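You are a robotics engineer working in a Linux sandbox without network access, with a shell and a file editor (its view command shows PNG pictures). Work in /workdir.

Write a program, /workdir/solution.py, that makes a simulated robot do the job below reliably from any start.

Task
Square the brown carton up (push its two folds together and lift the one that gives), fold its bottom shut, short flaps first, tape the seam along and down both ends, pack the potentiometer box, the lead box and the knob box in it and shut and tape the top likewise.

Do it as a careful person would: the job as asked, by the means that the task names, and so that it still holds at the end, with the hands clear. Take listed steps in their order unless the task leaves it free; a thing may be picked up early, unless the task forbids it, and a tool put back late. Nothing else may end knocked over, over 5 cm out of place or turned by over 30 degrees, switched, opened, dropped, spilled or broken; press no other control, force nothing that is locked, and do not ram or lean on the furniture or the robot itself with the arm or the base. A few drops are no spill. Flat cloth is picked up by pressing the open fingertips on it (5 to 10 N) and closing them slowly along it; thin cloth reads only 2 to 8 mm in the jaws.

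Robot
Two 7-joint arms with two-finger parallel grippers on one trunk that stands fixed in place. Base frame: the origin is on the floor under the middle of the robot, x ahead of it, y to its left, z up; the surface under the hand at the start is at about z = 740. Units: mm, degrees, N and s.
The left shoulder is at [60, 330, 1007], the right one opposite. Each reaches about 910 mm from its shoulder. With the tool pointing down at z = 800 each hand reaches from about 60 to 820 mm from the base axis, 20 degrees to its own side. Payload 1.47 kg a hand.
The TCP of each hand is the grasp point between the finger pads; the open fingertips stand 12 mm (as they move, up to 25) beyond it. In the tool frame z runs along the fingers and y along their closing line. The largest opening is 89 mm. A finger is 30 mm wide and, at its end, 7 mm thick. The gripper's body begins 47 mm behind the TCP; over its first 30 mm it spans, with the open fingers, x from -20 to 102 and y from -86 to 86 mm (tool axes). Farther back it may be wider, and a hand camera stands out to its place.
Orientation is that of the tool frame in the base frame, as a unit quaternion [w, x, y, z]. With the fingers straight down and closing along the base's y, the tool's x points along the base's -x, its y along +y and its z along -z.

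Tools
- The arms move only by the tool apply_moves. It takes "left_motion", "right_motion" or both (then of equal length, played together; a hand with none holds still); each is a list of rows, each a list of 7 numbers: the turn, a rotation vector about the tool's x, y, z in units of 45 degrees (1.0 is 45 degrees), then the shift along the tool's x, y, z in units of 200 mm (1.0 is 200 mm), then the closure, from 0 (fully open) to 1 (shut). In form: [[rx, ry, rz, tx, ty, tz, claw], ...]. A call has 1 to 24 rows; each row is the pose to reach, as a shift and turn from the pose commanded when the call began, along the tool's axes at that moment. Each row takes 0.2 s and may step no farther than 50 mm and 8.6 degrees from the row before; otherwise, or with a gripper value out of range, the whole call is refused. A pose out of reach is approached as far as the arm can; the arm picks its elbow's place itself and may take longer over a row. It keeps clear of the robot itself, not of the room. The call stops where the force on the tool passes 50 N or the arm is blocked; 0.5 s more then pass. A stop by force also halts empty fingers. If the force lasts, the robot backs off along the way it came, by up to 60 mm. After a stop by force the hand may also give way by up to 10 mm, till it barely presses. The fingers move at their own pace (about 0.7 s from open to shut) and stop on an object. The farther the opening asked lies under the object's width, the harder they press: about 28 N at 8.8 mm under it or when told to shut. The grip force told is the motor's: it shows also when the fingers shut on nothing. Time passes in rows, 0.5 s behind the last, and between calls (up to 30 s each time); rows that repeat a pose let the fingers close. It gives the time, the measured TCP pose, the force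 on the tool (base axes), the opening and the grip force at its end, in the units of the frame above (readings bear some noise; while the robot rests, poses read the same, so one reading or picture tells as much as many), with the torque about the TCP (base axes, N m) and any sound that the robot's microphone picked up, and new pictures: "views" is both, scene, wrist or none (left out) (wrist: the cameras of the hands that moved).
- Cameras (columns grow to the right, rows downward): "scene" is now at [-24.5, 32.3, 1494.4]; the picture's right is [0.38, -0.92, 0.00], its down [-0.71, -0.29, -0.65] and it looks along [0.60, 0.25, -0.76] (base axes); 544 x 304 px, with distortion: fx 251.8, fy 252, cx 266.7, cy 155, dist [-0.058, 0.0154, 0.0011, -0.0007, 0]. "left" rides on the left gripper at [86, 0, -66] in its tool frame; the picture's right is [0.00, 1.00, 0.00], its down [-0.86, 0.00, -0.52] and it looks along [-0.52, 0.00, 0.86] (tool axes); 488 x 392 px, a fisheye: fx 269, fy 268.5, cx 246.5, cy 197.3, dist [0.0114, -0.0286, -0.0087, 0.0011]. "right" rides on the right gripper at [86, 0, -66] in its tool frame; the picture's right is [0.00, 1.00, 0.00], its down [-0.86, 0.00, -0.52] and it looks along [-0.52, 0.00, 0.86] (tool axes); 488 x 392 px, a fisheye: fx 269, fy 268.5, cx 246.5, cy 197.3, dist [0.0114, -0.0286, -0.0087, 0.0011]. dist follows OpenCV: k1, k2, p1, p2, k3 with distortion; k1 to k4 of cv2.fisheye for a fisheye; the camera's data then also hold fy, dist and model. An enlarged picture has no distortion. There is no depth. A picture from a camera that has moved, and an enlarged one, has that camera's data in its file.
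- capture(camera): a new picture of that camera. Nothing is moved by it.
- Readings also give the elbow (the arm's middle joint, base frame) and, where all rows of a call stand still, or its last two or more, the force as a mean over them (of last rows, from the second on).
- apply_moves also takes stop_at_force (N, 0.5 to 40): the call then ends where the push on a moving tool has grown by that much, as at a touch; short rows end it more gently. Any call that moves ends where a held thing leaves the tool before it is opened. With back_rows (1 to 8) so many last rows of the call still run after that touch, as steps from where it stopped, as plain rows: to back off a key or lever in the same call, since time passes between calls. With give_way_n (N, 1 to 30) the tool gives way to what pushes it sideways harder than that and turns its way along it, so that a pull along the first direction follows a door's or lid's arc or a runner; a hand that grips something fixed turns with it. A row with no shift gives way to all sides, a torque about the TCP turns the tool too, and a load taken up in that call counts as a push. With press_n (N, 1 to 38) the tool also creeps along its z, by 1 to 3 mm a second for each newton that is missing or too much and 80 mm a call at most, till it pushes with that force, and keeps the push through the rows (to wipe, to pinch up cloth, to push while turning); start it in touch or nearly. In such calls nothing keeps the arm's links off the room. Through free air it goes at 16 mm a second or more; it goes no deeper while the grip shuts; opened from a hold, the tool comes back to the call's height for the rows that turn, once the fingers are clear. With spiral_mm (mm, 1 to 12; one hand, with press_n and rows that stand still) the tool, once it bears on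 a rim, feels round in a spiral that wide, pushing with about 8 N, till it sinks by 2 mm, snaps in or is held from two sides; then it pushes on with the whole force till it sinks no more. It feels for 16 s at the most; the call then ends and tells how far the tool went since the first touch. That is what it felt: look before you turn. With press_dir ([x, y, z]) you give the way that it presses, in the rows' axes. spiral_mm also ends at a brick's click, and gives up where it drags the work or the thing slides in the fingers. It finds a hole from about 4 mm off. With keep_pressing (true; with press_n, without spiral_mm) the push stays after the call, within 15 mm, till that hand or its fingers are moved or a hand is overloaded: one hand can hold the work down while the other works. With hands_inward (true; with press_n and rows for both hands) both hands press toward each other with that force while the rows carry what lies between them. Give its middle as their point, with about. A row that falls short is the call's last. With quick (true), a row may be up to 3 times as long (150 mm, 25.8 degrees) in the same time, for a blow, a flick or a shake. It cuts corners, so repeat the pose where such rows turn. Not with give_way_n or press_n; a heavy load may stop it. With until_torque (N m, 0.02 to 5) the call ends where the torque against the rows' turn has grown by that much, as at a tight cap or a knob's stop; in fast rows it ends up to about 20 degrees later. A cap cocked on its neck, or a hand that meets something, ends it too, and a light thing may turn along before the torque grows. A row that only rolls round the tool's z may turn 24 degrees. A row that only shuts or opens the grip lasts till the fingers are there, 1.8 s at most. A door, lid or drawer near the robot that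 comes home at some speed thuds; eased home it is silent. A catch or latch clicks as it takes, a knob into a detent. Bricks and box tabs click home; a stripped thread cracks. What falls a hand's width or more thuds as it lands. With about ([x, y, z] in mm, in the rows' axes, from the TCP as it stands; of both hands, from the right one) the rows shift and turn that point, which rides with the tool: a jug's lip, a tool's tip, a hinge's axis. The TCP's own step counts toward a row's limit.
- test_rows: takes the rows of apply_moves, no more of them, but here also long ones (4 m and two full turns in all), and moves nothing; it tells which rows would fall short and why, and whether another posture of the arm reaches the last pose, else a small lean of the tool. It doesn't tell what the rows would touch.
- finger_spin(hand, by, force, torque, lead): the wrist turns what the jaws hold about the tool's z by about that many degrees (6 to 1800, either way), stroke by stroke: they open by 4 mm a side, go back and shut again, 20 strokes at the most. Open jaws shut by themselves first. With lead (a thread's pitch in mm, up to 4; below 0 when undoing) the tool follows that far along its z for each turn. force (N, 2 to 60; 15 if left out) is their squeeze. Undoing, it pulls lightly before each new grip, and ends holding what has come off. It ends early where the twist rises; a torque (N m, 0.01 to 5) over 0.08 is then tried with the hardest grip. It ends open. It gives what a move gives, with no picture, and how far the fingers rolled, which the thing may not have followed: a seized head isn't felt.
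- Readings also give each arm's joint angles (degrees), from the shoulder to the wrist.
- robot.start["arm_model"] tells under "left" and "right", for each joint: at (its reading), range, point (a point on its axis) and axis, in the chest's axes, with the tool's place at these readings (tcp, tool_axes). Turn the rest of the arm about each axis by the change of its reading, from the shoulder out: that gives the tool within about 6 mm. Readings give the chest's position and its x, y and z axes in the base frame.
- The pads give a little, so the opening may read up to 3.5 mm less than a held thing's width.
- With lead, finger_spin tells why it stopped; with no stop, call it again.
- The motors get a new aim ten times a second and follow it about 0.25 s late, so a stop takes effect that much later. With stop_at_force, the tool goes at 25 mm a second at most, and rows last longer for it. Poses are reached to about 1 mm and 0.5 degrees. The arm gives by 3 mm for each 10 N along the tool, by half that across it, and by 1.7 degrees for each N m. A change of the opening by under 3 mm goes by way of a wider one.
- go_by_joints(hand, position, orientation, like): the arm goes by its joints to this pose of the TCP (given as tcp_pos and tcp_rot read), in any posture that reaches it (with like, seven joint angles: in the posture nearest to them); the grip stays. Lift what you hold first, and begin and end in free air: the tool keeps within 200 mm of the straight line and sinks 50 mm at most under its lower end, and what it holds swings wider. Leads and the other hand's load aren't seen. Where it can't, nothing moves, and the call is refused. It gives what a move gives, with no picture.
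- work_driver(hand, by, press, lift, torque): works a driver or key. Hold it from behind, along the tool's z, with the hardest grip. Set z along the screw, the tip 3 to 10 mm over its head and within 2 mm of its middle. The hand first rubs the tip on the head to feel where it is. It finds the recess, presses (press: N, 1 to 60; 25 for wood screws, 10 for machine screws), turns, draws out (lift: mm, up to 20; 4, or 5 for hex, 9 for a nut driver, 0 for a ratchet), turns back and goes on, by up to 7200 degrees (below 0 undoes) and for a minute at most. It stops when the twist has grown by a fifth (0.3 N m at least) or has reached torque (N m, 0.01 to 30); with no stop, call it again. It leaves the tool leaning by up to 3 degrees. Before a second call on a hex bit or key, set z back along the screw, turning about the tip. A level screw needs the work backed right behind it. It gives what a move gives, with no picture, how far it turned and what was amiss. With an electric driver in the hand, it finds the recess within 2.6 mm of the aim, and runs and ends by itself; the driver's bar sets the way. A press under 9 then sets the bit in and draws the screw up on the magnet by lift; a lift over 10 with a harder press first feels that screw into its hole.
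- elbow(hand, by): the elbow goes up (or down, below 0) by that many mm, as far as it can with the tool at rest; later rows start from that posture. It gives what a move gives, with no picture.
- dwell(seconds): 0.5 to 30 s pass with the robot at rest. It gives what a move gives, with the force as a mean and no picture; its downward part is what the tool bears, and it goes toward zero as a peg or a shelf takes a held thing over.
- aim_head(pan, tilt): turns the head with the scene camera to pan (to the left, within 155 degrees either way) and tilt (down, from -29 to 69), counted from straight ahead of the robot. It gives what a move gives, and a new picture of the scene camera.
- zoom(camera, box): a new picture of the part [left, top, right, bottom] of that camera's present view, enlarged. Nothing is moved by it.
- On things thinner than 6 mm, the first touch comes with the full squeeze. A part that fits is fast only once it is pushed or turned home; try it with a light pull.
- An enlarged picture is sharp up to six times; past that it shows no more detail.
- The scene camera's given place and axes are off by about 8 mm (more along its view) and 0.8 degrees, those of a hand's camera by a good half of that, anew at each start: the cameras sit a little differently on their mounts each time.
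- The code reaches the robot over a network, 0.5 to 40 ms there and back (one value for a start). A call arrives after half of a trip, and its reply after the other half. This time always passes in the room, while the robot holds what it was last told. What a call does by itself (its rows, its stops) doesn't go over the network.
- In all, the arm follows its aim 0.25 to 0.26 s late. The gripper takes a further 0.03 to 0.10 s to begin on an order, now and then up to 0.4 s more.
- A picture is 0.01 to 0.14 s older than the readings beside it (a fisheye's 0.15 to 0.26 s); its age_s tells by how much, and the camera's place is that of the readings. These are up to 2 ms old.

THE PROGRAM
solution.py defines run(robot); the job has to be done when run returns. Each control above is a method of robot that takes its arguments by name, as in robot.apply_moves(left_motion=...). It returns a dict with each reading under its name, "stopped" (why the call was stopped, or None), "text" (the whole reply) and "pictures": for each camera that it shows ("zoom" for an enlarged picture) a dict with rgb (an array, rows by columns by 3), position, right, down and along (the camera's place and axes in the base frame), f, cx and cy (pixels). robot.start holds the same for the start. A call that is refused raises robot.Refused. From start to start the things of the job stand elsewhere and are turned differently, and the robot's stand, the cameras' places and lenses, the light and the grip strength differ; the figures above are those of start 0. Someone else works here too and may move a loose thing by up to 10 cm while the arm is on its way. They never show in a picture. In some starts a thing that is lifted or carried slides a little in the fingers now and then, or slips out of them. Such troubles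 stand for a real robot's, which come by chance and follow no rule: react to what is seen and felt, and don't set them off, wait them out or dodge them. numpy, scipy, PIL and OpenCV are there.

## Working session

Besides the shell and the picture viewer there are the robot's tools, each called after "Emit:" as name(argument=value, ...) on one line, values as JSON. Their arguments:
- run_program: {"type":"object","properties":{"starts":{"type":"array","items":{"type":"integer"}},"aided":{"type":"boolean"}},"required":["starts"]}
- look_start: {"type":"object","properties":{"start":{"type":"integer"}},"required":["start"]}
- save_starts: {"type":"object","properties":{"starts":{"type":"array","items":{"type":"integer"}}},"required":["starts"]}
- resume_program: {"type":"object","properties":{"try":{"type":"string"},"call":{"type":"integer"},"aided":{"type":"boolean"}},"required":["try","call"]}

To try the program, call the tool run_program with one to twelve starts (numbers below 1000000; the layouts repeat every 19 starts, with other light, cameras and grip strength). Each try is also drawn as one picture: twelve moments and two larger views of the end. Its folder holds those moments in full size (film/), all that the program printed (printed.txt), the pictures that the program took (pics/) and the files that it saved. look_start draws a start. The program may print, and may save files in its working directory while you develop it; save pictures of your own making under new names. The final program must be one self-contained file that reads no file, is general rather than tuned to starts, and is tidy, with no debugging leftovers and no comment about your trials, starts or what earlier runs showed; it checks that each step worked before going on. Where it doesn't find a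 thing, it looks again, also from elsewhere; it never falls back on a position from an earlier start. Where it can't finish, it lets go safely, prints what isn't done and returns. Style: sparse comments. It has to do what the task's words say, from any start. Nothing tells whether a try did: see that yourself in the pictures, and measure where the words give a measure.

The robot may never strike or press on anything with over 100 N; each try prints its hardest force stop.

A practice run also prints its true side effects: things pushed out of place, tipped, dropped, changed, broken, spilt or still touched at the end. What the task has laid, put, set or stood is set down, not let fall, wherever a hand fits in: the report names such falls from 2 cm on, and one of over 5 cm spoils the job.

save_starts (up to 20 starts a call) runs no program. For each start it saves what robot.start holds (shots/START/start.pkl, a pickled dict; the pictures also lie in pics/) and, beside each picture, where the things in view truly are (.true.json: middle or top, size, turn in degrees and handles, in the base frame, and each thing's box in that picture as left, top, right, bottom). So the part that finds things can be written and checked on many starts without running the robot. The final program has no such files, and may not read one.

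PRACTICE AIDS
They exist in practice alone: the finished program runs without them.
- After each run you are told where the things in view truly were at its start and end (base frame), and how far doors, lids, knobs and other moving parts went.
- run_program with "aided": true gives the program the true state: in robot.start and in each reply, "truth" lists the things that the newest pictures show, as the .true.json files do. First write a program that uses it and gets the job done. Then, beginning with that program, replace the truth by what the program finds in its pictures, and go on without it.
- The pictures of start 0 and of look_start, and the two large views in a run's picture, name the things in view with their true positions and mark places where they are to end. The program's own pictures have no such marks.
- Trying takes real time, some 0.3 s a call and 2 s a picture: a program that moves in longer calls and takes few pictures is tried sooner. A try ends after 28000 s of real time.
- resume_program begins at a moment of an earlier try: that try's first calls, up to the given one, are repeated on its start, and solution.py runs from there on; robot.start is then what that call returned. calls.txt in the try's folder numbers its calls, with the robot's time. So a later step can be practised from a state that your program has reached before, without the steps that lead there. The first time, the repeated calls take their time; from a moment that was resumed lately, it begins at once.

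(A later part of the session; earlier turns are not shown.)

View /workdir/runs/088_start5034/film.png

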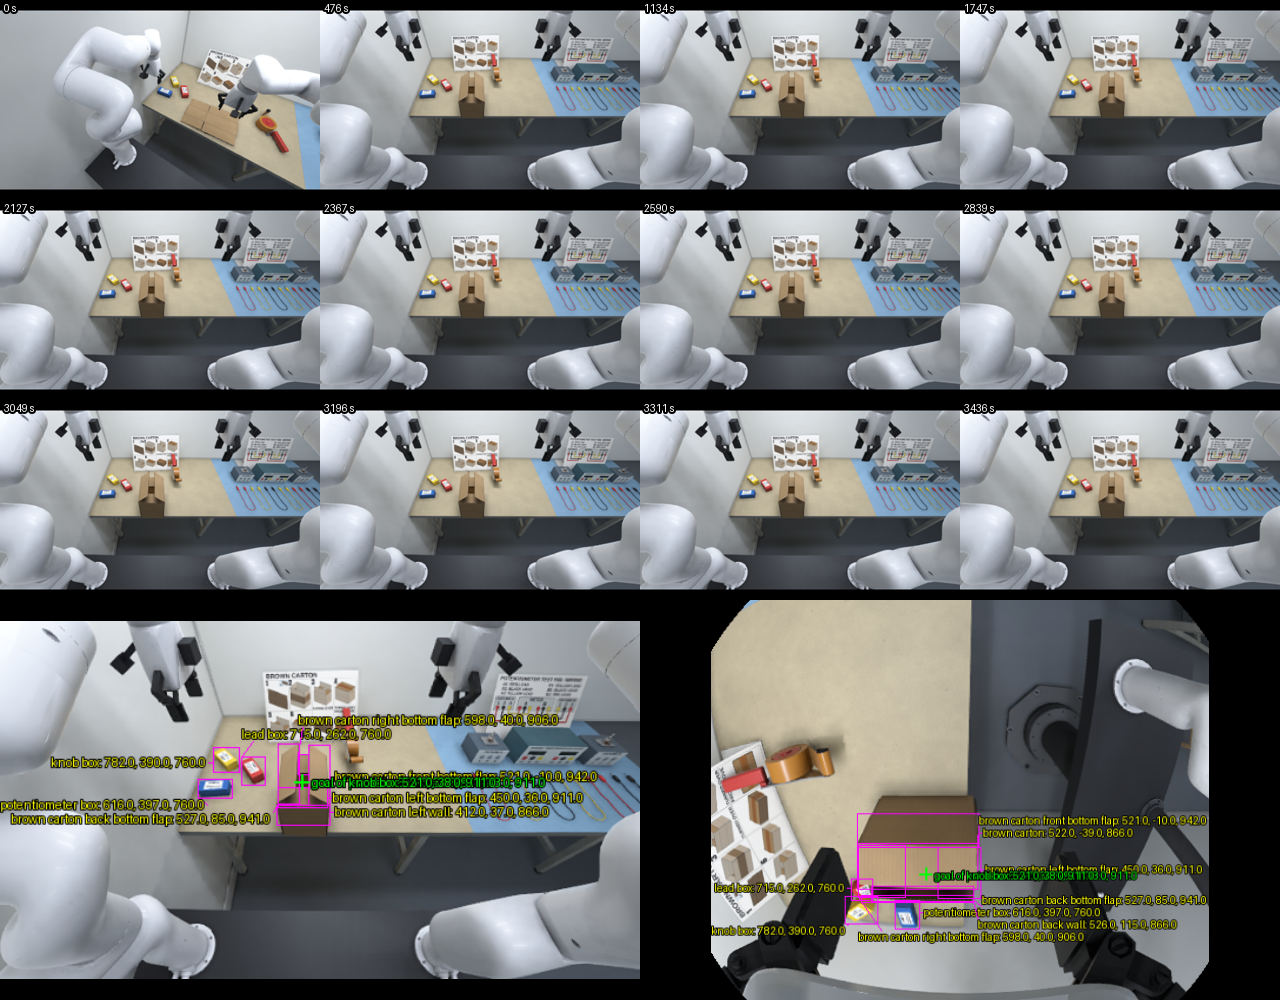

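```bash
cd /workdir && sed -n 1195,1706p solution.py
```

```text
        away = unit(point - frame_at(self.carton, point[2] - TABLE)[0])
        for lean, h, camera in itertools.product((0, 15, 30, -15), HANDS[::-1], (along, -along)):
            inward = unit((self.arms.chain[h].point[0] - point) * [1, 1, 0])
            yield h, leaning(camera, 0, math.tan(math.radians(lean)) * (inward if lean > 0 else -away))

    def gap_to(self, points):
        """How far the points stay off the standing carton and the room under its splayed flaps."""
        origin, axes = frame_at(self.carton)
        half = 80 + 76 * math.sin(math.radians(max(-self.flaps[2:].min(), 0)))
        high = self.middle + 54 + 75 * math.cos(math.radians(np.abs(self.flaps).min()))
        return (np.abs((points - origin) @ axes) - [114, half, high]).max(1).min()

    def take_hold(self, what, ways):
        """Of the (hand, waypoints from a grip on), takes the first that the arm follows well and clear of the carton,
        and shuts the hand at its grip."""
        A = self.arms
        for h, (grip, *way) in ways:
            path = [drawn_back(grip, 110), grip, *way]
            hand = np.vstack([np.r_[HAND * [1, 1 - 0.4 * grip[2], 1], WRIST] @ w[1].T + w[0] for w in path])
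            clear = self.gap_to(hand) > 0 and hand[:, 2].min() > TABLE + 35 and hand[:, 1].max() < self.wall - 10
            if clear and A.plan(h, from_above(path))[0] < 150:
                A.prepare(h, from_above(path))
                A.hover(**{h: [path[0], drawn_back(grip, 60)]})
                A.move(**{h: [grip]}, mm=5, stop_at_force=10)
                A.move(**{h: [(*grip[:2], 1.0)] * 2})
                return h, [w[:2] for w in way]
        raise Failed(f"the {what} lies out of reach")

    def pull(self, what, top, by):
        """Presses the shut fingertips' lowest edge on a thing's top, leaning as little as they can, and slides it along the table."""
        A = self.arms
        leans = [0 * X] + [math.tan(math.radians(lean)) * turn(Z, a) @ X for lean in (17, 31, 44) for a in range(0, 360, 45)]

        def sliding(camera, lean):
            R = leaning(camera, 0, lean)
            middle = top + R @ (np.sign(R[2].round(2)) * [15, 7, 0]) * [1, 1, 0]
            end = on_tips(middle + by, leaning(camera, 0, lean * (0.3 if lean @ by > 0 else 1)), 0)
            return on_tips(middle + 4 * Z, R, 0), end, drawn_back(end, 120)
        hands = [h for h in HANDS[::-1] if SIDE[h] * top[1] > -150]
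        h, way = self.take_hold(what, ((h, sliding(camera, lean)) for lean in leans for h in hands for camera in (X, -X, -Y, Y)))
        A.play(**{h: [(None,)] * 8 + way[:1]}, mm=12, press_n=9, press_dir=(-A.cmd[h][1][2]).tolist())
        A.forget(h)
        A.move(**{h: [drawn_back(A.cmd[h], 120)]})

    def topple_gun(self, corners, axes, side):
        """Takes a gun that stands on its edge by its top and tips it over, if it can be onto its plate."""
        top = corners[corners[:, 2] > corners[:, 2].max() - 20].mean(0)

        def tipping(R, hub):
            grip, edge = on_tips(top - 25 * Z, R, 89), np.r_[top[:2], TABLE] - 27 * hub
            way = [framed((edge, turn(np.cross(hub, Z), a)), moved(grip, -edge)) for a in range(0, 46, 9)]
            return way + [drawn_back(way[-1], 60), (way[-1][0] + 160 * Z, R)]
        h, way = self.take_hold("tape gun", ((h, tipping(R, s * axes[:, 1])) for s in (side, -side) for h, R in self.stances(top, axes[:, 0])))
        self.arms.play(**{h: way[:-2]}, stop_at_force=15)
        self.arms.forget(h)
        self.arms.move(**{h: [(None, None, 0.0)] * 3 + way[-2:]}, mm=10)

    def drag_gun(self, gun, b, goal):
        """Slides the gun by its handle, which lies at b, out from the carton and towards a pose, as far as a hand can follow."""
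        A, (origin, axes), yaw = self.arms, frame_at(gun), gun[2] + wrapped(goal[2] - gun[2])
        leftmost = origin[1] + (block((-153, 155), (-62, 62), (0,)) @ axes[1]).max()
        clear = gun - max(leftmost - self.carton[1] + 100, 0) * Y * (gun[1] > goal[1] + 40)
        via = self.clearing if abs(yaw - gun[2]) > 30 else goal
        stops = [gun, clear, np.r_[via[:2], gun[2]], np.r_[via[:2], yaw], np.r_[goal[:2], yaw]]
        frames = [frame_at(pose) for p, q in zip(stops, stops[1:]) for pose in np.linspace(p, q, 1 + math.ceil(np.abs((q - p) * [1, 1, 2]).max() / 25))[1:]]

        def slide(a, R, share):
            grip = on_tips(np.array([a, b, 10.0]), axes.T @ R, 55)
            way = [framed(frame, moved(grip, 3 * Z)) for frame in frames[:math.ceil(share * len(frames))]]
            return [framed((origin, axes), grip), *way, moved(way[-1], 120 * Z)]
        h, way = self.take_hold("tape gun", ((h, slide(a, R, share)) for share in (1, 0.65, 0.4, 0.2)
                                             for h, R in self.stances(origin, axes[:, 0]) for a in (-85, -130, -56)))
        if A.width(h) > 15:
            A.play(**{h: way[:-1]}, stop_at_force=15, holding=True)
        A.forget(h)
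        A.move(**{h: [(None, None, closure(55))] * 3 + [(A.cmd[h][0] + 120 * Z,)]}, mm=20)

    def pull_gun(self, top):
        """Slides the gun by the top of its roll out from the carton, or else nearer."""
        by = (self.carton[1] - 240 - top[1]) * Y if top[1] > self.carton[1] - 200 else np.r_[self.clearing[:2] - top[:2], 0]
        self.pull("tape gun", top, by * min(160 / np.linalg.norm(by), 1))

    def right_gun(self, gun):
        """Rolls an upset gun sideways just over the table, well past its edge, and lets it settle as the open hand rolls back."""
        A, axes = self.arms, frame_at(gun)[1]
        grip = self.hand_for(frame_at(beside(gun, 34)))
        above, near = moved(grip, axes @ [20, 0, 130]), moved(grip, axes @ [-30, 0, 40])
        parts = np.vstack([drum(90, -26, 56, (-29, 29)), drum(197, 34, 14, (-29, 29)), block((-98,), (-11, 11), (-15, 15))])

        def rolled(t, up):
            Q = turn(Y, 36 * t) @ turn(X, 145 * t)
            return np.r_[grip[0][:2], TABLE + up - (parts @ Q[2]).min()], axes @ Q @ axes.T @ grip[1]
        way = [rolled(t, 15) for t in np.linspace(0, 1, 16)]
        A.prepare("right", [above, grip, *way], wrist=-50)
        A.hover(right=[(*near, closure(60))])
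        A.move(right=[grip], mm=5, stop_at_force=10)
        A.move(right=[(*grip, 1.0)] * 2)
        if abs(A.width("right") - 22) > 4:
            raise Failed("the upset tape gun can't be gripped")
        A.move(right=way, mm=10, deg=5, holding=True, stop_at_force=25)
        A.play(right=[rolled(1, -12)], mm=3, stop_at_force=3, holding=True)
        A.forget("right")
        A.move(right=[(None, None, 0.0)] * 4 + [rolled(t, 0) for t in np.linspace(1, 0.2, 13)] + [moved(near, 20 * Z), above], mm=20, deg=6)
        A.jump_upright("right", READY["right"], OUTWARD["right"], 15)

    def gun_way(self, gun):
        """The hand's way down to the lying gun and up with it, forward so that the wrist stays off the shoulder."""
        F = frame_at(gun)
        p, R = self.hand_for(F)
        return [(p + F[1] @ by, R) for by in ([70, 0, 100], [12, 0, 42], [0, 0, 0], [10, 0, 25], [60, 0, 65])] + GUN_WAY + [self.hand_for(ON_SHOW)]

    def grip_gun(self):
        """Grips the gun, and gives the way up."""
        A = self.arms
        for _ in range(4):
            gun = self.tidy_gun()
            above, near, grip, *up = way = self.gun_way(gun)
            A.prepare("right", way, wrist=-50)
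            A.hover(right=[(*near, closure(60))])
            if self.unmoved("gun", gun_model, gun, ("right", "scene")):
                A.move(right=[grip], mm=5, stop_at_force=10)
                A.move(right=[(*grip, 1.0)] * 2)
                if abs(A.width("right") - 22) < 4:
                    self.held, self.astray = GRIP, True
                    return up
                A.move(right=[(*grip, closure(60))] * 2 + [near])
            A.move(right=[above])
        raise Failed("the tape gun can't be gripped")

    def pick_gun(self):
        A, way = self.arms, self.grip_gun()
        A.move(right=way[:1], mm=10, holding=True)
        A.hover(right=way[1:] + way[-1:] * 2, mm=30, deg=6, holding=True)
        A.forget("right")
        self.shown = A.joints("right")
        self.check_grip()

    def check_grip(self):
        """Measures how the gun has slid and turned between the pads."""
        A, E = self.arms, self.eyes

        def held(v):
            return turn(Y, v[2]) @ GRIP[0] + GRIP[1] @ [v[0], 0, v[1]], turn(Y, v[2]) @ GRIP[1]

        def solids(v):
            origin, axes = framed(A.pose("right"), held(v))[:2]
            return [s @ axes.T + origin for s in gun_model()]
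        pic = E.close_up(solids([0, 0, 0]), 40)
        values, share = fit([colour(pic, "gun")], lambda v: [[project(pic, s) for s in solids(v)]], np.zeros(3), [10, 3, 4], REACHES)
        if share > 0.15:
            # the plate hides the root of the handle, which draws the fit towards the nose
            self.held = held(values - [3.4, 0, 0])

    def put_gun(self):
        A = self.arms
        _, _, (p, R), *way = self.gun_way(self.gun)
        if self.shown is not None:
            A.move(right=way[-1:], mm=30, deg=6, holding=True)
            A.jump("right", *way[-1], self.shown)
            A.move(right=GUN_WAY[::-1], mm=30, deg=6, holding=True)
        A.hover(right=way[1::-1], mm=30, deg=6, holding=True)
        A.play(right=[(p + 8 * Z, R), (p - 10 * Z, R)], mm=3, stop_at_force=4, holding=True)
        self.release_gun()

    def release_gun(self):
        A = self.arms
        self.held = self.shown = None
        A.sync("right")
        p, R = A.cmd["right"]
        away = np.clip(HIGH - p[2], 40, 110) * Z + 70 * R[:, 2] * [1, 1, 0] * (p[2] < 800)
        A.move(right=[(p, R, closure(60))] * 3 + [(p + 40 * Z + 0.15 * away * [1, 1, 0],), (p + away, R, 0.0)], mm=20, loosely=True)
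        A.jump_upright("right", READY["right"], OUTWARD["right"], 15)

    def lay_tape(self):
        """Rolls the tape up the far wall, along the seam and down the near wall."""
        A = self.arms
        if self.astray:
            self.tidy_gun()
        self.straighten(18)
        self.pick_gun()
        lean, upright, rest = leaning(X, -35), tool(-Z, X), self.flaps[2:].min()

        def hold(a, press=0.0):
            return on_tips([-60, 0, 53 + 54 * math.cos(math.radians(a)) - press], lean, min(154 - 108 * math.sin(math.radians(a)), 89))

        def far_end(x, y, z):
            return np.array([x, y, z + tip(89)]), upright, 0.0
        aside = [moved(hold(90), [-15, 0, 40]), moved(hold(90), [-15, 150, 90])]
        behind = [far_end(75, 170, 150), far_end(137, 120, 110), far_end(137, 0, 90), far_end(96, 0, 70), far_end(96, 0, 48)]
        F = self.approach({"left": [moved(hold(rest), 90 * Z), moved(hold(rest), 30 * Z), hold(90), *aside]}, self.middle)
        A.move(frame=F, left=[moved(hold(rest), 10 * Z), *[hold(a) for a in np.linspace(rest, 90, 6)], hold(90, 5)], mm=8, stop_at_force=25)
        run = TapeRun(self, F)
        try:
            run.come_in()
            run.roll((113.7, TAIL, 0, 3, 88))
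            for z in (TAIL, 24, 42):
                run.roll((113.7, z, 0, 5, 88))
            run.roll((113.7, 48.8, 0, 5, 88), (113.7, 48.8, 30, 5, 87), (110, 52.8, 60, 5, 86))
            run.roll((110, 52.8, 90, 6, 85), (105, 52.8, 90, 6, 84))
            for x in (85, 60, 35):
                run.roll((x, 52.8, 90, 7, 82))
            if "rip" not in A.heard:
                raise Failed("no tape comes off the roll")
            self.flaps[:] = 90
            A.move(frame=F, left=aside)
            self.stand_back("left")
            for x, phi in ((10, 74), (-15, 64), (-40, 54), (-65, 46), (-85, 42)):
                run.roll((x, 52.8, 90, 6, phi))
            A.prepare("left", from_above([framed(F, w) for w in behind]))
            A.hover(frame=F, left=behind[:3])
            begun = self.shows_tape(self.eyes.look("left"), F, [114, 0, 16], [114, 0, 40])
            # held down at its far end, the carton neither tips nor slides as the roller rounds the near edge
            A.hover(frame=F, left=behind[3:4], mm=15)
            for z in range(48, 32, -3):
                A.move(frame=F, left=[far_end(96, 0, z)] * 3, mm=4)
                if A.force("left")[2] > 9:
                    break
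            run.offset[0] = min(run.offset[0] + 2, 1)
            run.roll((-100, 52.8, 90, 4.5, 42))
            run.roll((-110, 52.8, 90, 4, 42), (-110, 52.8, 120, 4, 42))
            run.roll((-113.7, 48.8, 150, 4, 42))
            run.roll((-113.7, 48.8, 180, 4, 42), (-113.7, 44, 180, 4, 42))
            for z in (36, 26, 16):
                run.roll((-113.7, z, 180, 4.5, 42))
            self.laid = begun
            run.finish()
        finally:
            run.leave()
        A.back_out("left")
        self.stand_back("left")
        self.put_gun()

    def tape(self):
        if not self.laid:
            self.lay_tape()
        begun, self.laid = self.laid, False
        self.see_standing((1, 1, 10, 10))
        if self.flaps[2:].min() < 60:
            raise Failed("the tape doesn't hold the flaps down")
        pic, F = self.eyes.close_up(placed(lambda: self.shape, self.carton), 10), frame_at(self.carton, self.middle)
        if not (begun and self.shows_tape(pic, F, [-102, 0, 53], [102, 0, 53]) and self.shows_tape(pic, F, [-114, 0, 16], [-114, 0, 40])):
            raise Failed("the tape can't be seen all along the seam and down both ends")

    def shows_tape(self, pic, frame, start, end):
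        """Whether a line on the carton is of a deeper brown than the card on both sides of it."""
        line = np.linspace(start, end, 25)
        tints = [sample(pic["tint"], project(pic, (line + y * Y) @ frame[1].T + frame[0])[None])[0, :, :2].sum(1) for y in (-42, -8, 8, 42)]
        contrast = np.minimum(tints[1] - tints[0], tints[2] - tints[3])
        return np.mean(contrast > 0.25) > 0.85

    def seal(self):
        try:
            self.attempt(self.tape, tries=6)
        finally:
            self.attempt(self.tidy_gun)

    def splay(self):
        """Bends the long top flaps outward, so that the hand fits in."""
        A = self.arms
        self.see_standing((5, 5, 15, 15))

        def spread(a, off=0.0, up=0.0):
            return {h: on_flap(77 * s * Y + (51 + up) * Z, -s * Y, a, np.interp(a, [0, 70], [62, 52]), leaning(s * Y, 27), off)
                    for h, s in SIDE.items()}
        F = self.approach(both(spread(0, -50, 110), spread(0, 14, 50), spread(75), spread(35, 0, 90)), ON_BOTTOM)
        A.move(frame=F, **both(spread(0, 14), *[spread(a) for a in np.linspace(0, 75, 11)]), stop_at_force=20)
        self.flaps[2:] = -40
        A.call("dwell", seconds=12)
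        A.move(frame=F, **both(*[spread(a) for a in (65, 55, 45, 35)], spread(35, 0, 90)))
        self.stand_back()
        self.see_standing((5, 5, 15, 15))
        if self.flaps[2:].max() > -30:
            raise Failed("the top flaps don't stay open")

    def raised(self, grip, by):
        """The left hand's waypoint over a grip, drawn in where the arm would be stretched."""
        out = (grip[0] - self.arms.chain["left"].point[0]) * [1, 1, 0]
        return moved(grip, by * (Z - unit(out) * max(np.linalg.norm(out) - 660, 0) / 210))

    def box_way(self, box, height, others):
        """The best of the grips on a box that have room, with its cost and the way round that it goes into the carton."""
        A, options = self.arms, []
        inward = unit(np.r_[A.chain["left"].point[0][:2] - box[:2], 0]) if box[1] < self.wall - 110 else -Y
        for flip in (0, 180):
            B = frame_at(box + [0, 0, flip])
            fingers = np.vstack([patch(-27, 7, 40, 50), patch(-27, 7, -50, -40)]) @ B[1].T + B[0]
            for lean in (0, 5, 10, 15) if gap_to_boxes(fingers, others) > 2 else ():
                tilt = turn(B[1][:, 0], -lean * np.sign(inward @ B[1][:, 1]))
                p, R, _ = framed((B[0] + 25 * Z, tilt @ B[1]), moved(box_grip(height), -25 * Z))
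                hand = HAND @ R.T + p
                gap = min(self.gap_to(hand * [1, 1, 0] + TABLE * Z) + 8, self.wall - 6 - hand[:, 1].max())
                for yaw in (90, -90) if gap > 0 else ():
                    inside = framed(frame_at(self.carton + [0, 0, yaw]), box_grip(height))
                    way = [self.raised((p, R), 190), (p, R), self.raised((p, R), 210), moved(inside, 215 * Z), inside]
                    options.append((A.plan("left", from_above(way))[0] + 2 * max(33 - gap, 0) + 4 * lean, way, yaw))
                if options and min(option[0] for option in options[-2:]) < 40:
                    break
        return min((option for option in options if option[0] < 300), key=lambda option: option[0], default=None)

    def shows_inside(self, hue):
        rim = lattice(np.r_[-105:106:3], np.r_[-70:71:3], 100) @ frame_at(self.carton)[1].T + frame_at(self.carton)[0]
        for h in HANDS:
            pic = self.eyes.close_up([rim.reshape(-1, 3)], 10, h)
            if plan_view(pic, colour(pic, hue), rim).mean() > 0.02:
                return True
        return False

    def see_box(self, name):
        """The pose and the height of a box that lies on the table, or None."""
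        E, hue = self.eyes, BOXES[name]
        values = E.find(hue, box_model, (500, 300, 0, 46), [5], turns=range(-90, 90, 10), known=False)
        if values is None:
            return None
        height = 40 if values[3] < 46 else 52
        return E.measure(hue, lambda: box_model(height), values[:3], camera=E.camera)[0], height

    def see_odd_box(self, name):
        """The rough pose and the height of a box that stands on end or leans on something."""
        pics = [self.eyes.look(camera) for camera in ("scene", "left")]
        fits = [(score, pose, height) for model, height in ((lambda: box_model(52), 62), (upright_box_model, 114))
                for pose, score in likely_places(pics, BOXES[name], model, np.array([500.0, 300, 0]), range(-90, 90, 10))
                if score > 0.35 and pose[1] > self.gun[1] + 170 and self.gap_to(frame_at(pose)[0][None]) > -50]
        if not fits:
            raise Failed(f"the {name} can't be seen")
        return max(fits, key=lambda found: found[0])[1:]

    def pull_box(self, name, box, height, others):
        """Slides a box that can't be gripped as it is towards free room beside the carton."""
        top, (origin, axes) = frame_at(box, height)[0], frame_at(self.carton)
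        outline = patch(-57, 57, -26, 26) @ turn(Z, box[2]).T + top

        def cost(by):
            x, y, _ = (top + by - origin) @ axes
            swept = np.vstack([outline + share * by for share in (0.25, 0.5, 0.75, 1)])
            walls = np.abs((swept - origin) @ axes)[:, :2] - [114, 80]
            return (np.hypot(max(abs(x - 30) - 110, 0), max(255 - abs(y), origin[1] + y + 140 - self.wall, 0)) + 0.15 * np.linalg.norm(by)
                    + 2 * max(45 - gap_to_boxes(outline + by, others), 0) - 2 * min(gap_to_boxes(swept, others), 0)
                    - 8 * min(walls.max(1).min(), self.wall - swept[:, 1].max(), swept[:, 0].min() - self.edge + 30, 0))
        by = min((far * turn(Z, a) @ X for far in (55, 110, 170) for a in range(0, 360, 15)), key=cost)
        # pressed ahead of its middle a box trails straight, but across its width it would rock
        across = (unit(by) @ turn(Z, box[2]) @ Y) ** 2 if height < 60 else 0
        self.pull(name, top + (8 - 16 * across) * unit(by), by)
        self.stand_back()
        self.see_standing()

    def grip_box(self, name):
        """Grips a box, and gives its height and the way round that it goes into the carton."""
        A, hue, names = self.arms, BOXES[name], list(BOXES)
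        for _ in range(6):
            others = [seen[0] for seen in map(self.see_box, names[names.index(name) + 1:]) if seen]
            seen = self.see_box(name)
            box, height = seen or self.see_odd_box(name)
            best = seen and self.box_way(box, height, others)
            if not best:
                self.pull_box(name, box, height, others)
                continue
            _, way, yaw = best
            above, grip = way[:2]
            A.prepare("left", from_above(way))
            A.move(left=[(*above, closure(80))])
            A.hover(left=[moved(grip, 60 * Z)], stop_at_force=15)
            A.move(left=[moved(grip, 36 * Z)], mm=12)
            if self.unmoved(hue, lambda: box_model(height), box, ("left", "scene")):
                A.move(left=[grip], mm=5, stop_at_force=8)
                A.move(left=[(*grip, 1.0)] * 2)
                if abs(A.width("left") + height - 91) < 4:
                    self.box = grip
                    return height, yaw
                A.move(left=[(*grip, closure(80))] * 2)
            A.move(left=[above])
            self.stand_back()
        raise Failed(f"the {name} can't be gripped")

    def put_box(self):
        """Sets the held box back where it was taken from."""
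        A = self.arms
        A.move(left=[self.raised(self.box, max(A.pos("left")[2] - self.box[0][2], 30)), moved(self.box, 30 * Z)], mm=30, holding=True)
        A.play(left=[moved(self.box, -8 * Z)], mm=3, stop_at_force=3, holding=True)
        A.move(left=[(None, None, closure(80))] * 3 + [moved(self.box, 50 * Z), self.raised(self.box, 150)], mm=20)

    def pack(self, name, slots):
        """Lays a box across the carton, in the first of the slots (from its middle) where it comes to rest under the rim."""
        A = self.arms
        self.see_standing()
        if self.shows_inside(BOXES[name]):
            return
        height, yaw = self.grip_box(name)

        def inside(x, z):
            return framed(frame_at(self.carton), framed(([x, 0, z], turn(Z, yaw)), box_grip(height)))
        try:
            A.move(left=[moved(self.box, 30 * Z)], mm=10, holding=True)
            A.hover(left=[self.raised(self.box, 210), inside(0.8 * slots[0], 215)], mm=30, holding=True)
            if not self.unmoved("brown", lambda: self.shape, self.carton, ("scene", "left")):
                A.move(left=[(READY["left"] - 100 * Z,)], mm=30, holding=True)
                self.see_standing()
                A.hover(left=[inside(0.8 * slots[0], 215)], mm=30, holding=True)
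        finally:
            A.forget("left")
        for x in slots:
            why = (A.play(left=[inside(0.8 * x, 150), inside(0.8 * x, 72)], mm=8, stop_at_force=8, holding=True)
                   or A.play(left=[inside(x, 57), inside(x, -3)], mm=3, stop_at_force=4, holding=True))
            floor = (A.pos("left") - inside(x, 0)[0])[2]
            if why and "held thing" in why:
                raise stop(why)
            if floor + height < 104:
                break
            A.move(left=[inside(0.8 * x, floor + 20), inside(0.8 * x, 150)], mm=15, holding=True)
        else:
            raise Failed(f"there is no room for the {name} in the carton")
        A.move(left=[(None, None, closure(99 - height))] * 3 + [inside(x, floor + 35), inside(0.8 * x, floor + 55), inside(0.8 * x, 190)], mm=15)
        self.box = None
        self.stand_back()
        self.see_standing()
        if not self.shows_inside(BOXES[name]):
            raise Failed(f"the {name} can't be seen in the carton")

    def fill(self):
        self.attempt(self.splay)
        for name, slots in zip(BOXES, ((36,), (-38, 36), (0, 36, -38))):
            self.attempt(self.pack, name, slots, tries=5)


class TapeRun:
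    """Guides the held gun's roller over the carton by feel. A station is x, z, the face's normal, the push and the handle's angle."""

    def __init__(self, job, frame):
        self.job, self.arms, self.frame = job, job.arms, frame
        self.offset, self.free, self.at = np.zeros(3), np.zeros(3), None

    def pose(self, x, z, facing, push, phi):
        n = turn(Y, -facing) @ X
        return self.job.hand_for(rolling_at([x, 0, z] + 12 * n - push * give(phi) @ n + self.offset, phi))

    def come_in(self):
        A, F, show = self.arms, self.frame, self.job.hand_for(ON_SHOW)
        way = [moved(self.pose(90, 90, 0, 0, 72), -120 * Y), self.pose(126, 75, 0, 0, 76), self.pose(126, 35, 0, 0, 86), self.pose(126, TAIL, 0, 0, 88)]
        ahead = [self.pose(*s) for s in ((110, 53, 90, 6, 85), (-85, 53, 90, 6, 42), (-114, 45, 180, 4, 42), (-114, TAIL, 180, 4, 42),
                                         (-125, TAIL, 180, 0, 60), (-135, 100, 180, 0, 60))]
        A.prepare("right", [show, *[framed(F, w) for w in way + ahead], show])
        A.hover(frame=F, right=way[:2], mm=30, deg=6, holding=True)
        self.at = 126, 35, 0, 0, 86
        A.hover(frame=F, right=way[2:], mm=15, deg=4, holding=True)
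        A.call("dwell", seconds=1)
        self.free, A.heard = A.force("right"), ""

    def roll(self, *stations):
        A = self.arms
        x, z, facing, push, phi = self.at = stations[-1]
        n = turn(Y, -facing) @ X
        least = 1.5 if facing % 90 else push - 1.7
        for _ in range(12):
            A.move(frame=self.frame, right=[self.pose(*s) for s in (*stations, self.at)], mm=5, deg=3, holding=True, stop_at_force=20)
            force, stations = (A.force("right") - self.free) @ self.frame[1], [self.at]
            felt, contact = force @ n, math.degrees(math.atan2(force[2], force[0]))
            # a push that lags behind the face's normal means that the roller isn't round the edge yet
            if z > 43 and (x > 100 and force[0] > 3.5 and facing - contact > 35 or x < -100 and force[2] > 2.5 and facing - contact > 22):
                self.offset += 3 * turn(Y, -contact - 20) @ Z
                continue
            self.offset += np.clip(0.8 * (felt - push) * (n @ give(phi) @ n), -4, 4) * n
            if least < felt < push + 3:
                return
        raise Failed("the roller doesn't meet the carton")

    def finish(self):
        """Rolls on as far as the arm has room by its shoulder, then tilts the blade into the tape."""
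        A, end = self.arms, TAIL
        try:
            self.roll((-113.7, end, 180, 4.5, 42))
        except Slipped:
            raise
        except Failed:
            end += 10
        A.heard = ""
        for phi in range(46, 67, 4):
            blade = (rolling_at(np.zeros(3), phi)[1] @ (BLADE - ROLLER))[0]
            self.at = -113.7 - max(blade - 12, 0), end, 180, 4, phi
            A.move(frame=self.frame, right=[self.pose(*self.at)] * 2, mm=4, deg=3, holding=True, stop_at_force=10)
            if "snap" in A.heard:
                return

    def leave(self):
        """Lifts the gun off and over the carton, which also tears an uncut tape on the blade."""
        if self.at is not None:
            x, z, facing, _, phi = self.at
            x, phi = x + 16 * math.cos(math.radians(facing)), np.clip(phi, 58, 76)
            self.offset[2] = max(self.offset[2], -3)
            way = [self.pose(x, z + 16 * (0 < facing <= 90), facing, 0, phi), self.pose(x, 100, facing, 0, phi)]
            if x > 0:
                way.append(moved(self.pose(90, 100, 0, 0, 72), -140 * Y))
            self.arms.move(frame=self.frame, right=way, mm=10, holding=True)
            self.arms.forget("right")


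def run(robot):
    job = Job(robot)
    steps = [("finding the things", job.attempt, job.survey),
             ("squaring the carton up", job.attempt, job.square),
             ("standing it on end", job.stand_up),
             ("folding the bottom shut", job.shut, 168),
             ("taping the bottom", job.seal),
             ("turning the carton over", job.turn_over),
             ("packing the three boxes", job.fill),
             ("folding the top shut", job.shut, 112),
             ("taping the top", job.seal)]
    for done, (_, step, *args) in enumerate(steps):
        try:
            step(*args)
        except Failed as trouble:
            print(f"Stopped, since {trouble}. Not done: {', '.join(name for name, *_ in steps[done:])}.")
            return
    print("The carton is packed and taped.")
```

```bash
cd /workdir && sed -n 1095,1195p solution.py; awk '{print $4}' runs/088_start5034/calls.txt | uniq -c | sed -n 60,140p | tr '\n' ' '; ls runs/088_start5034/pics | wc -l;  ls runs/088_start5034/pics | grep png | sed -n 60,130p | tr '\n' ' '
```

```text
        self.flaps[:2] = 0.55 * deepest
        A.play(frame=F, **both(*[at(a) for a in np.linspace(112, deepest, 9)]), stop_at_force=10)
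        A.call("dwell", seconds=3)
        A.move(frame=F, **both(*[at(a) for a in np.linspace(deepest - 10, 0.5 * deepest, 7)], at(0.5 * deepest, 0, 30), at(0, 0, 45), clear))
        self.stand_back()
        self.see_standing((12, 12, 5, 5))
        if self.flaps[:2].min() < 40:
            raise Failed("the short flaps aren't folded")

    def fold_long(self):
        """Folds the long flaps, which spring back to about half-way. They jam on the edges of short flaps that
        stand proud, so such flaps are held down, first by a hand and then by the first long flap."""
        A = self.arms
        self.see_standing((1, 1, 15, 15))
        in_turn, self.proud = self.proud, True
        by_hand = in_turn and self.flaps[2:].max() < 25
        splay = max(-self.flaps[2:].min(), 0)
        start = [long_flap(0, splay, up) for up in (71, 48, 0)]
        arc = both(start[2], *[long_flap(a) for a in (-splay / 3, *np.linspace(0, 98, 14), 98)])
        paths = both(*start, long_flap(90), long_flap(0, 15, 71))
        hold = [on_tips([0, 36, z], leaning(Y, 6), 89) for z in (190, 140, 85, 43)]
        if by_hand:
            paths["left"] = [*hold, hold[0], *paths["left"]]
        F = self.approach(paths, self.middle)
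        if by_hand:
            A.move(frame=F, left=hold[2:], mm=15, stop_at_force=20)
            A.move(frame=F, right=arc["right"], stop_at_force=18)
            A.move(frame=F, left=hold[2::-1] + paths["left"][5:7], mm=30)
            A.forget("left")
            A.move(frame=F, left=arc["left"], stop_at_force=18)
        elif in_turn:
            for h in HANDS[::1 if self.flaps[2] > self.flaps[3] else -1]:
                A.move(frame=F, **{h: arc[h]}, stop_at_force=18)
        else:
            A.move(frame=F, **arc, stop_at_force=16)
        self.flaps[:] = 90, 90, 45, 45
        A.move(frame=F, **both(*[long_flap(a) for a in (80, 70, 60, 50, 40)], long_flap(0, 15, 71)))
        self.stand_back()
        self.see_standing((1, 1, 15, 15))
        if self.flaps[2:].min() < 28:
            raise Failed("the long flaps aren't folded")

    def shut(self, deepest):
        self.attempt(self.fold_short, deepest)
        self.proud = deepest < 150
        self.attempt(self.fold_long, tries=4)

    def hand_for(self, gun):
        """The right hand's pose that puts the held gun at a frame."""
        origin, axes = self.held or GRIP
        R = gun[1] @ axes.T
        return gun[0] - R @ origin, R

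    def see_gun(self):
        """The gun's pose, the model that it fits and, if it stands on its edge, the side that its hub is on."""
        E = self.eyes
        pose, share = E.measure("gun", gun_model, self.gun)
        if share > SURE["gun"]:
            return pose, gun_model, 0
        for cameras in (("scene", "right"), ("right",), ("scene",), ("left",)):
            pics, fits = [E.look(camera) for camera in cameras], []
            for model, side in GUN_POSES:
                for rough, _ in likely_places(pics, "gun", model, self.gun, ALL_ROUND):
                    fits += [(score, pose, model, side) for pose, score in likely_places(pics, "gun", model, rough, range(-30, 31, 5))
                             if score > 0.37 and any(shows(pic, "red", placed(model, pose)[1].mean(0)) for pic in pics)]
            if fits:
                _, rough, model, side = max(fits, key=lambda found: found[0])
                pose, share = max((E.measure("gun", model, rough, camera=camera) for camera in cameras), key=lambda found: found[1])
                return pose if share > 0.2 else rough, model, side
        raise Failed("the tape gun can't be seen")

    def tidy_gun(self):
        """Gives the gun's pose once it lies in its place, hub up."""
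        for _ in range(10):
            self.stand_back()
            gun, model, side = self.see_gun()
            if model is gun_model:
                moved_by_others = not self.astray and not alike(gun, self.gun, 25)
                if moved_by_others and self.arms.plan("right", self.gun_way(gun), -50)[0] < 120:
                    self.gun = gun
                if alike(gun, self.gun, 25):
                    self.astray = False
                    return gun
            self.astray = True
            self.see_standing()
            if side:
                self.topple_gun(np.vstack(placed(model, gun)), frame_at(gun)[1], side)
            elif model is upset_gun_model and alike(gun, self.clearing, 30):
                self.right_gun(gun)
            else:
                b, goal = (-17, self.gun) if model is gun_model else (17, self.clearing)
                try:
                    self.drag_gun(gun, b, goal)
                except Failed:
                    self.withdraw()
                    self.pull_gun(framed(frame_at(gun), ([35.5, 0, 58],))[0])
        raise Failed("the tape gun isn't back in its place")

    def stances(self, point, along):
        """Hands and tool axes for closing across a direction at a point, the upright ones first."""
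        away = unit(point - frame_at(self.carton, point[2] - TABLE)[0])
      7 apply_moves       2 go_by_joints       2 zoom       2 go_by_joints       1 apply_moves       1 zoom       2 apply_moves       1 dwell       2 apply_moves       2 go_by_joints       2 zoom       2 go_by_joints       1 apply_moves       1 zoom       3 apply_moves       2 go_by_joints       3 zoom       1 go_by_joints       1 apply_moves       1 capture       2 zoom       6 apply_moves       1 zoom       1 go_by_joints       1 apply_moves       1 zoom       1 apply_moves       1 go_by_joints       2 apply_moves       1 go_by_joints       2 apply_moves       1 go_by_joints       1 zoom       4 capture       2 zoom       1 go_by_joints       7 apply_moves       1 go_by_joints       1 zoom       4 capture       2 zoom       1 go_by_joints       7 apply_moves       1 go_by_joints       1 zoom       4 capture       2 zoom       1 go_by_joints       7 apply_moves       1 go_by_joints       1 zoom       4 capture       2 zoom       1 go_by_joints       7 apply_moves       1 go_by_joints       1 zoom       4 capture       2 zoom       1 go_by_joints       7 apply_moves       1 go_by_joints       1 zoom       4 capture       2 zoom       1 go_by_joints       7 apply_moves       1 go_by_joints       1 zoom       4 capture       2 zoom       1 go_by_joints       7 apply_moves       1 go_by_joints       1 zoom       4 capture       2 zoom       1 go_by_joints       7 apply_moves       1 go_by_joints       1 zoom 1216
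1075_scene.png 1076_right.png 1077_right.png 1078_right.png 1079_zoom.png 1080_zoom.png 1090_zoom.png 1091_scene.png 1092_right.png 1093_right.png 1094_right.png 1095_zoom.png 1096_zoom.png 1106_zoom.png 1107_scene.png 1108_right.png 1109_right.png 1110_right.png 1111_zoom.png 1112_zoom.png 1122_zoom.png 1123_scene.png 1124_right.png 1125_right.png 1126_right.png 1127_zoom.png 1128_zoom.png 1138_zoom.png 1139_scene.png 1140_right.png 1141_right.png 1142_right.png 1143_zoom.png 1144_zoom.png 1154_zoom.png 1155_scene.png 1156_right.png 1157_right.png 1158_right.png 1159_zoom.png 115_zoom.png 1160_zoom.png 1170_zoom.png 1171_scene.png 1172_right.png 1173_right.png 1174_right.png 1175_zoom.png 1176_zoom.png 1188_zoom.png 1189_scene.png 1190_right.png 1191_right.png 1192_right.png 1193_zoom.png 1194_zoom.png 119_zoom.png 1203_zoom.png 1204_scene.png 1205_right.png 1206_right.png 1207_right.png 1208_zoom.png 1209_zoom.png 1219_zoom.png 1220_scene.png 1221_right.png 1222_right.png 1223_right.png 1224_zoom.png 1225_zoom.png 
```

View /workdir/runs/088_start433/film.png

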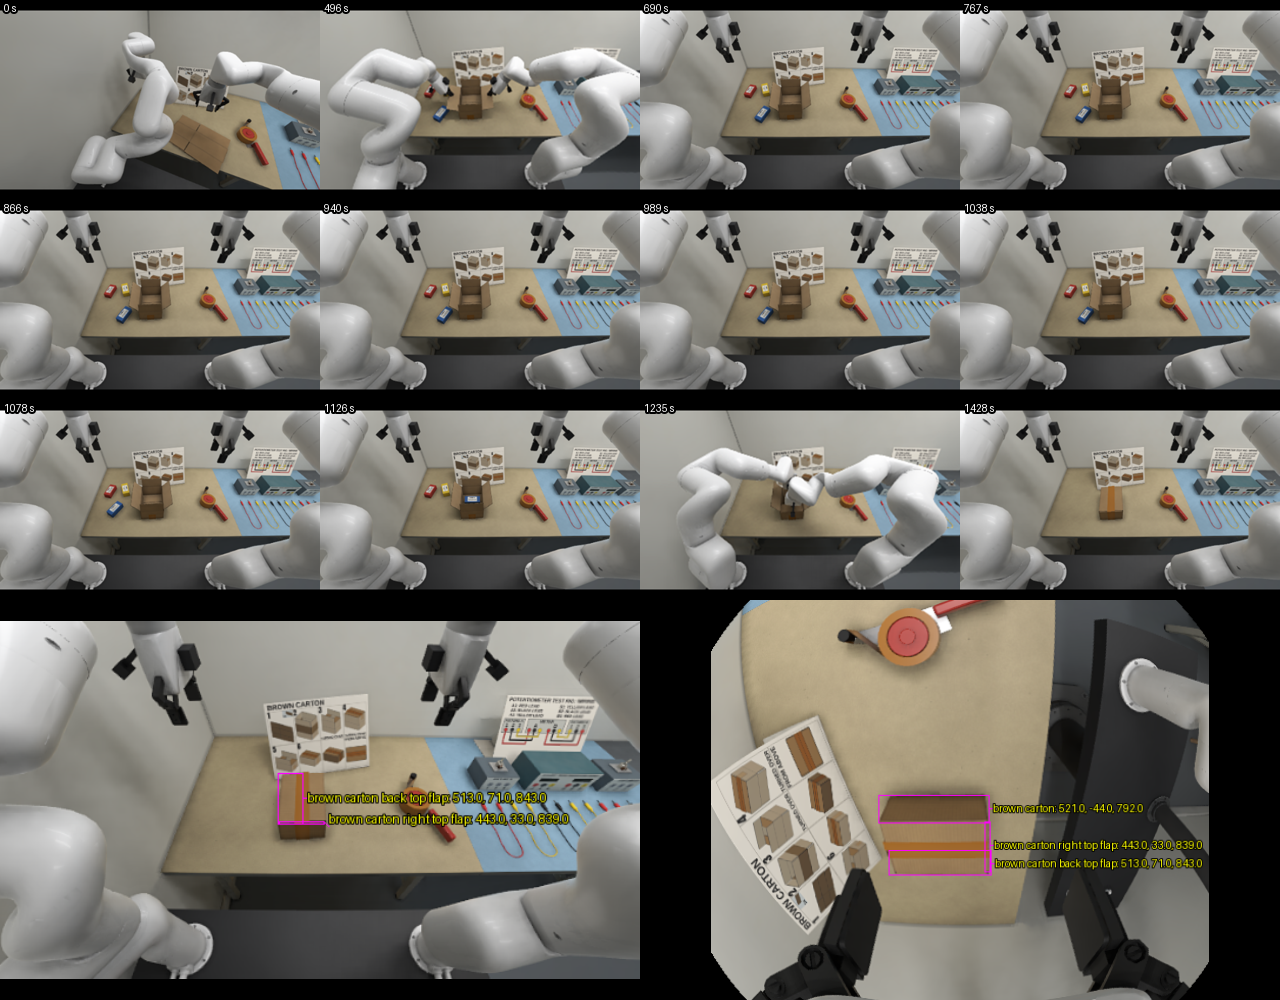

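```bash
cd /workdir && awk '{print $1, $4}' runs/088_start433/calls.txt | awk '{if ($2!=p) printf "%s:%s ", $1, $2; p=$2}' | cut -c1-200 >/dev/null; awk '$1>=255 && $1<=400 {printf "%s:%s ", $1, substr($4,1,5)}' runs/088_start433/calls.txt; echo; echo; awk '$1>=125 && $1<=200 {printf "%s:%s(%s) ", $1, substr($4,1,5), $2}' runs/088_start5034/calls.txt; echo; ls runs/088_start433/pics | grep png | sort -n | awk -F_ '$1>=270 && $1<=400' | tr '\n' ' '; echo; ls runs/088_start5034/pics | grep png | sort -n | awk -F_ '$1>=125 && $1<=200' | tr '\n' ' '
```

```text
255:go_by 256:go_by 257:zoom 258:go_by 259:go_by 260:apply 261:zoom 262:apply 263:apply 264:apply 265:apply 266:apply 267:apply 268:apply 269:apply 270:go_by 271:go_by 272:zoom 273:zoom 274:go_by 275:go_by 276:apply 277:zoom 278:apply 279:dwell 280:apply 281:apply 282:go_by 283:go_by 284:zoom 285:zoom 286:captu 287:zoom 288:captu 289:zoom 290:captu 291:zoom 292:zoom 293:zoom 294:zoom 295:captu 296:captu 297:zoom 298:captu 299:zoom 300:captu 301:zoom 302:captu 303:zoom 304:captu 305:zoom 306:captu 307:zoom 308:zoom 309:zoom 310:captu 311:captu 312:zoom 313:captu 314:zoom 315:captu 316:zoom 317:captu 318:captu 319:zoom 320:captu 321:zoom 322:go_by 323:apply 324:apply 325:apply 326:captu 327:zoom 328:apply 329:apply 330:apply 331:apply 332:apply 333:go_by 334:captu 335:zoom 336:zoom 337:zoom 338:captu 339:zoom 340:zoom 341:zoom 342:captu 343:captu 344:zoom 345:captu 346:zoom 347:captu 348:zoom 349:captu 350:captu 351:zoom 352:captu 353:zoom 354:go_by 355:apply 356:apply 357:apply 358:captu 359:zoom 360:apply 361:apply 362:apply 363:apply 364:apply 365:go_by 366:captu 367:zoom 368:zoom 369:zoom 370:zoom 371:captu 372:captu 373:zoom 374:captu 375:zoom 376:captu 377:zoom 378:captu 379:zoom 380:captu 381:zoom 382:captu 383:zoom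 384:zoom 385:zoom 386:captu 387:captu 388:zoom 389:captu 390:zoom 391:captu 392:zoom 393:captu 394:captu 395:zoom 396:captu 397:zoom 398:go_by 399:apply 400:apply 

125:zoom(214.5) 126:go_by(217.8) 127:go_by(223.1) 128:apply(224.4) 129:zoom(224.5) 130:apply(231.9) 131:apply(234.5) 132:dwell(238.1) 133:apply(241.2) 134:apply(242.6) 135:go_by(247.9) 136:go_by(250.9) 137:zoom(250.9) 138:zoom(251.1) 139:go_by(252.8) 140:go_by(254.4) 141:apply(255.3) 142:zoom(255.4) 143:apply(263.4) 144:apply(265.6) 145:apply(267.2) 146:go_by(268.6) 147:go_by(270.0) 148:zoom(270.0) 149:zoom(270.2) 150:zoom(270.3) 151:go_by(274.4) 152:apply(275.4) 153:captu(275.4) 154:zoom(275.4) 155:zoom(275.5) 156:apply(277.9) 157:apply(279.2) 158:apply(280.3) 159:apply(284.0) 160:apply(287.7) 161:apply(291.4) 162:zoom(291.4) 163:go_by(293.6) 164:apply(294.7) 165:zoom(294.7) 166:apply(298.2) 167:go_by(300.1) 168:apply(302.8) 169:apply(305.5) 170:go_by(307.0) 171:apply(313.3) 172:apply(315.1) 173:go_by(317.0) 174:zoom(317.0) 175:captu(317.1) 176:captu(317.1) 177:captu(320.6) 178:captu(322.4) 179:zoom(322.5) 180:zoom(322.5) 181:go_by(333.1) 182:apply(335.0) 183:apply(337.9) 184:apply(339.8) 185:apply(345.2) 186:apply(348.9) 187:apply(351.8) 188:apply(353.5) 189:go_by(356.4) 190:zoom(356.4) 191:captu(356.5) 192:captu(356.6) 193:captu(360.9) 194:captu(363.1) 195:zoom(363.2) 196:zoom(363.2) 197:go_by(372.1) 198:apply(373.9) 199:apply(376.8) 200:apply(378.5) 
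276_zoom.png 277_scene.png 278_zoom.png 282_zoom.png 295_zoom.png 299_zoom.png 311_zoom.png 312_zoom.png 316_zoom.png 324_zoom.png 325_zoom.png 326_left.png 327_zoom.png 328_right.png 329_zoom.png 330_scene.png 331_zoom.png 332_zoom.png 333_zoom.png 334_zoom.png 335_left.png 336_left.png 337_zoom.png 338_left.png 339_zoom.png 340_left.png 341_zoom.png 342_left.png 343_zoom.png 344_left.png 345_zoom.png 346_scene.png 347_zoom.png 348_zoom.png 349_zoom.png 350_left.png 351_left.png 352_zoom.png 353_left.png 354_zoom.png 355_scene.png 356_zoom.png 357_left.png 358_left.png 359_zoom.png 360_left.png 361_zoom.png 366_left.png 367_zoom.png 374_scene.png 375_zoom.png 376_zoom.png 377_zoom.png 378_scene.png 379_zoom.png 380_zoom.png 381_zoom.png 382_left.png 383_left.png 384_zoom.png 385_left.png 386_zoom.png 387_scene.png 388_zoom.png 389_left.png 390_left.png 391_zoom.png 392_left.png 393_zoom.png 398_left.png 399_zoom.png 
132_zoom.png 137_zoom.png 148_zoom.png 149_zoom.png 154_zoom.png 164_zoom.png 165_zoom.png 169_zoom.png 176_zoom.png 177_zoom.png 178_zoom.png 181_right.png 182_zoom.png 183_zoom.png 191_zoom.png 194_zoom.png 
```

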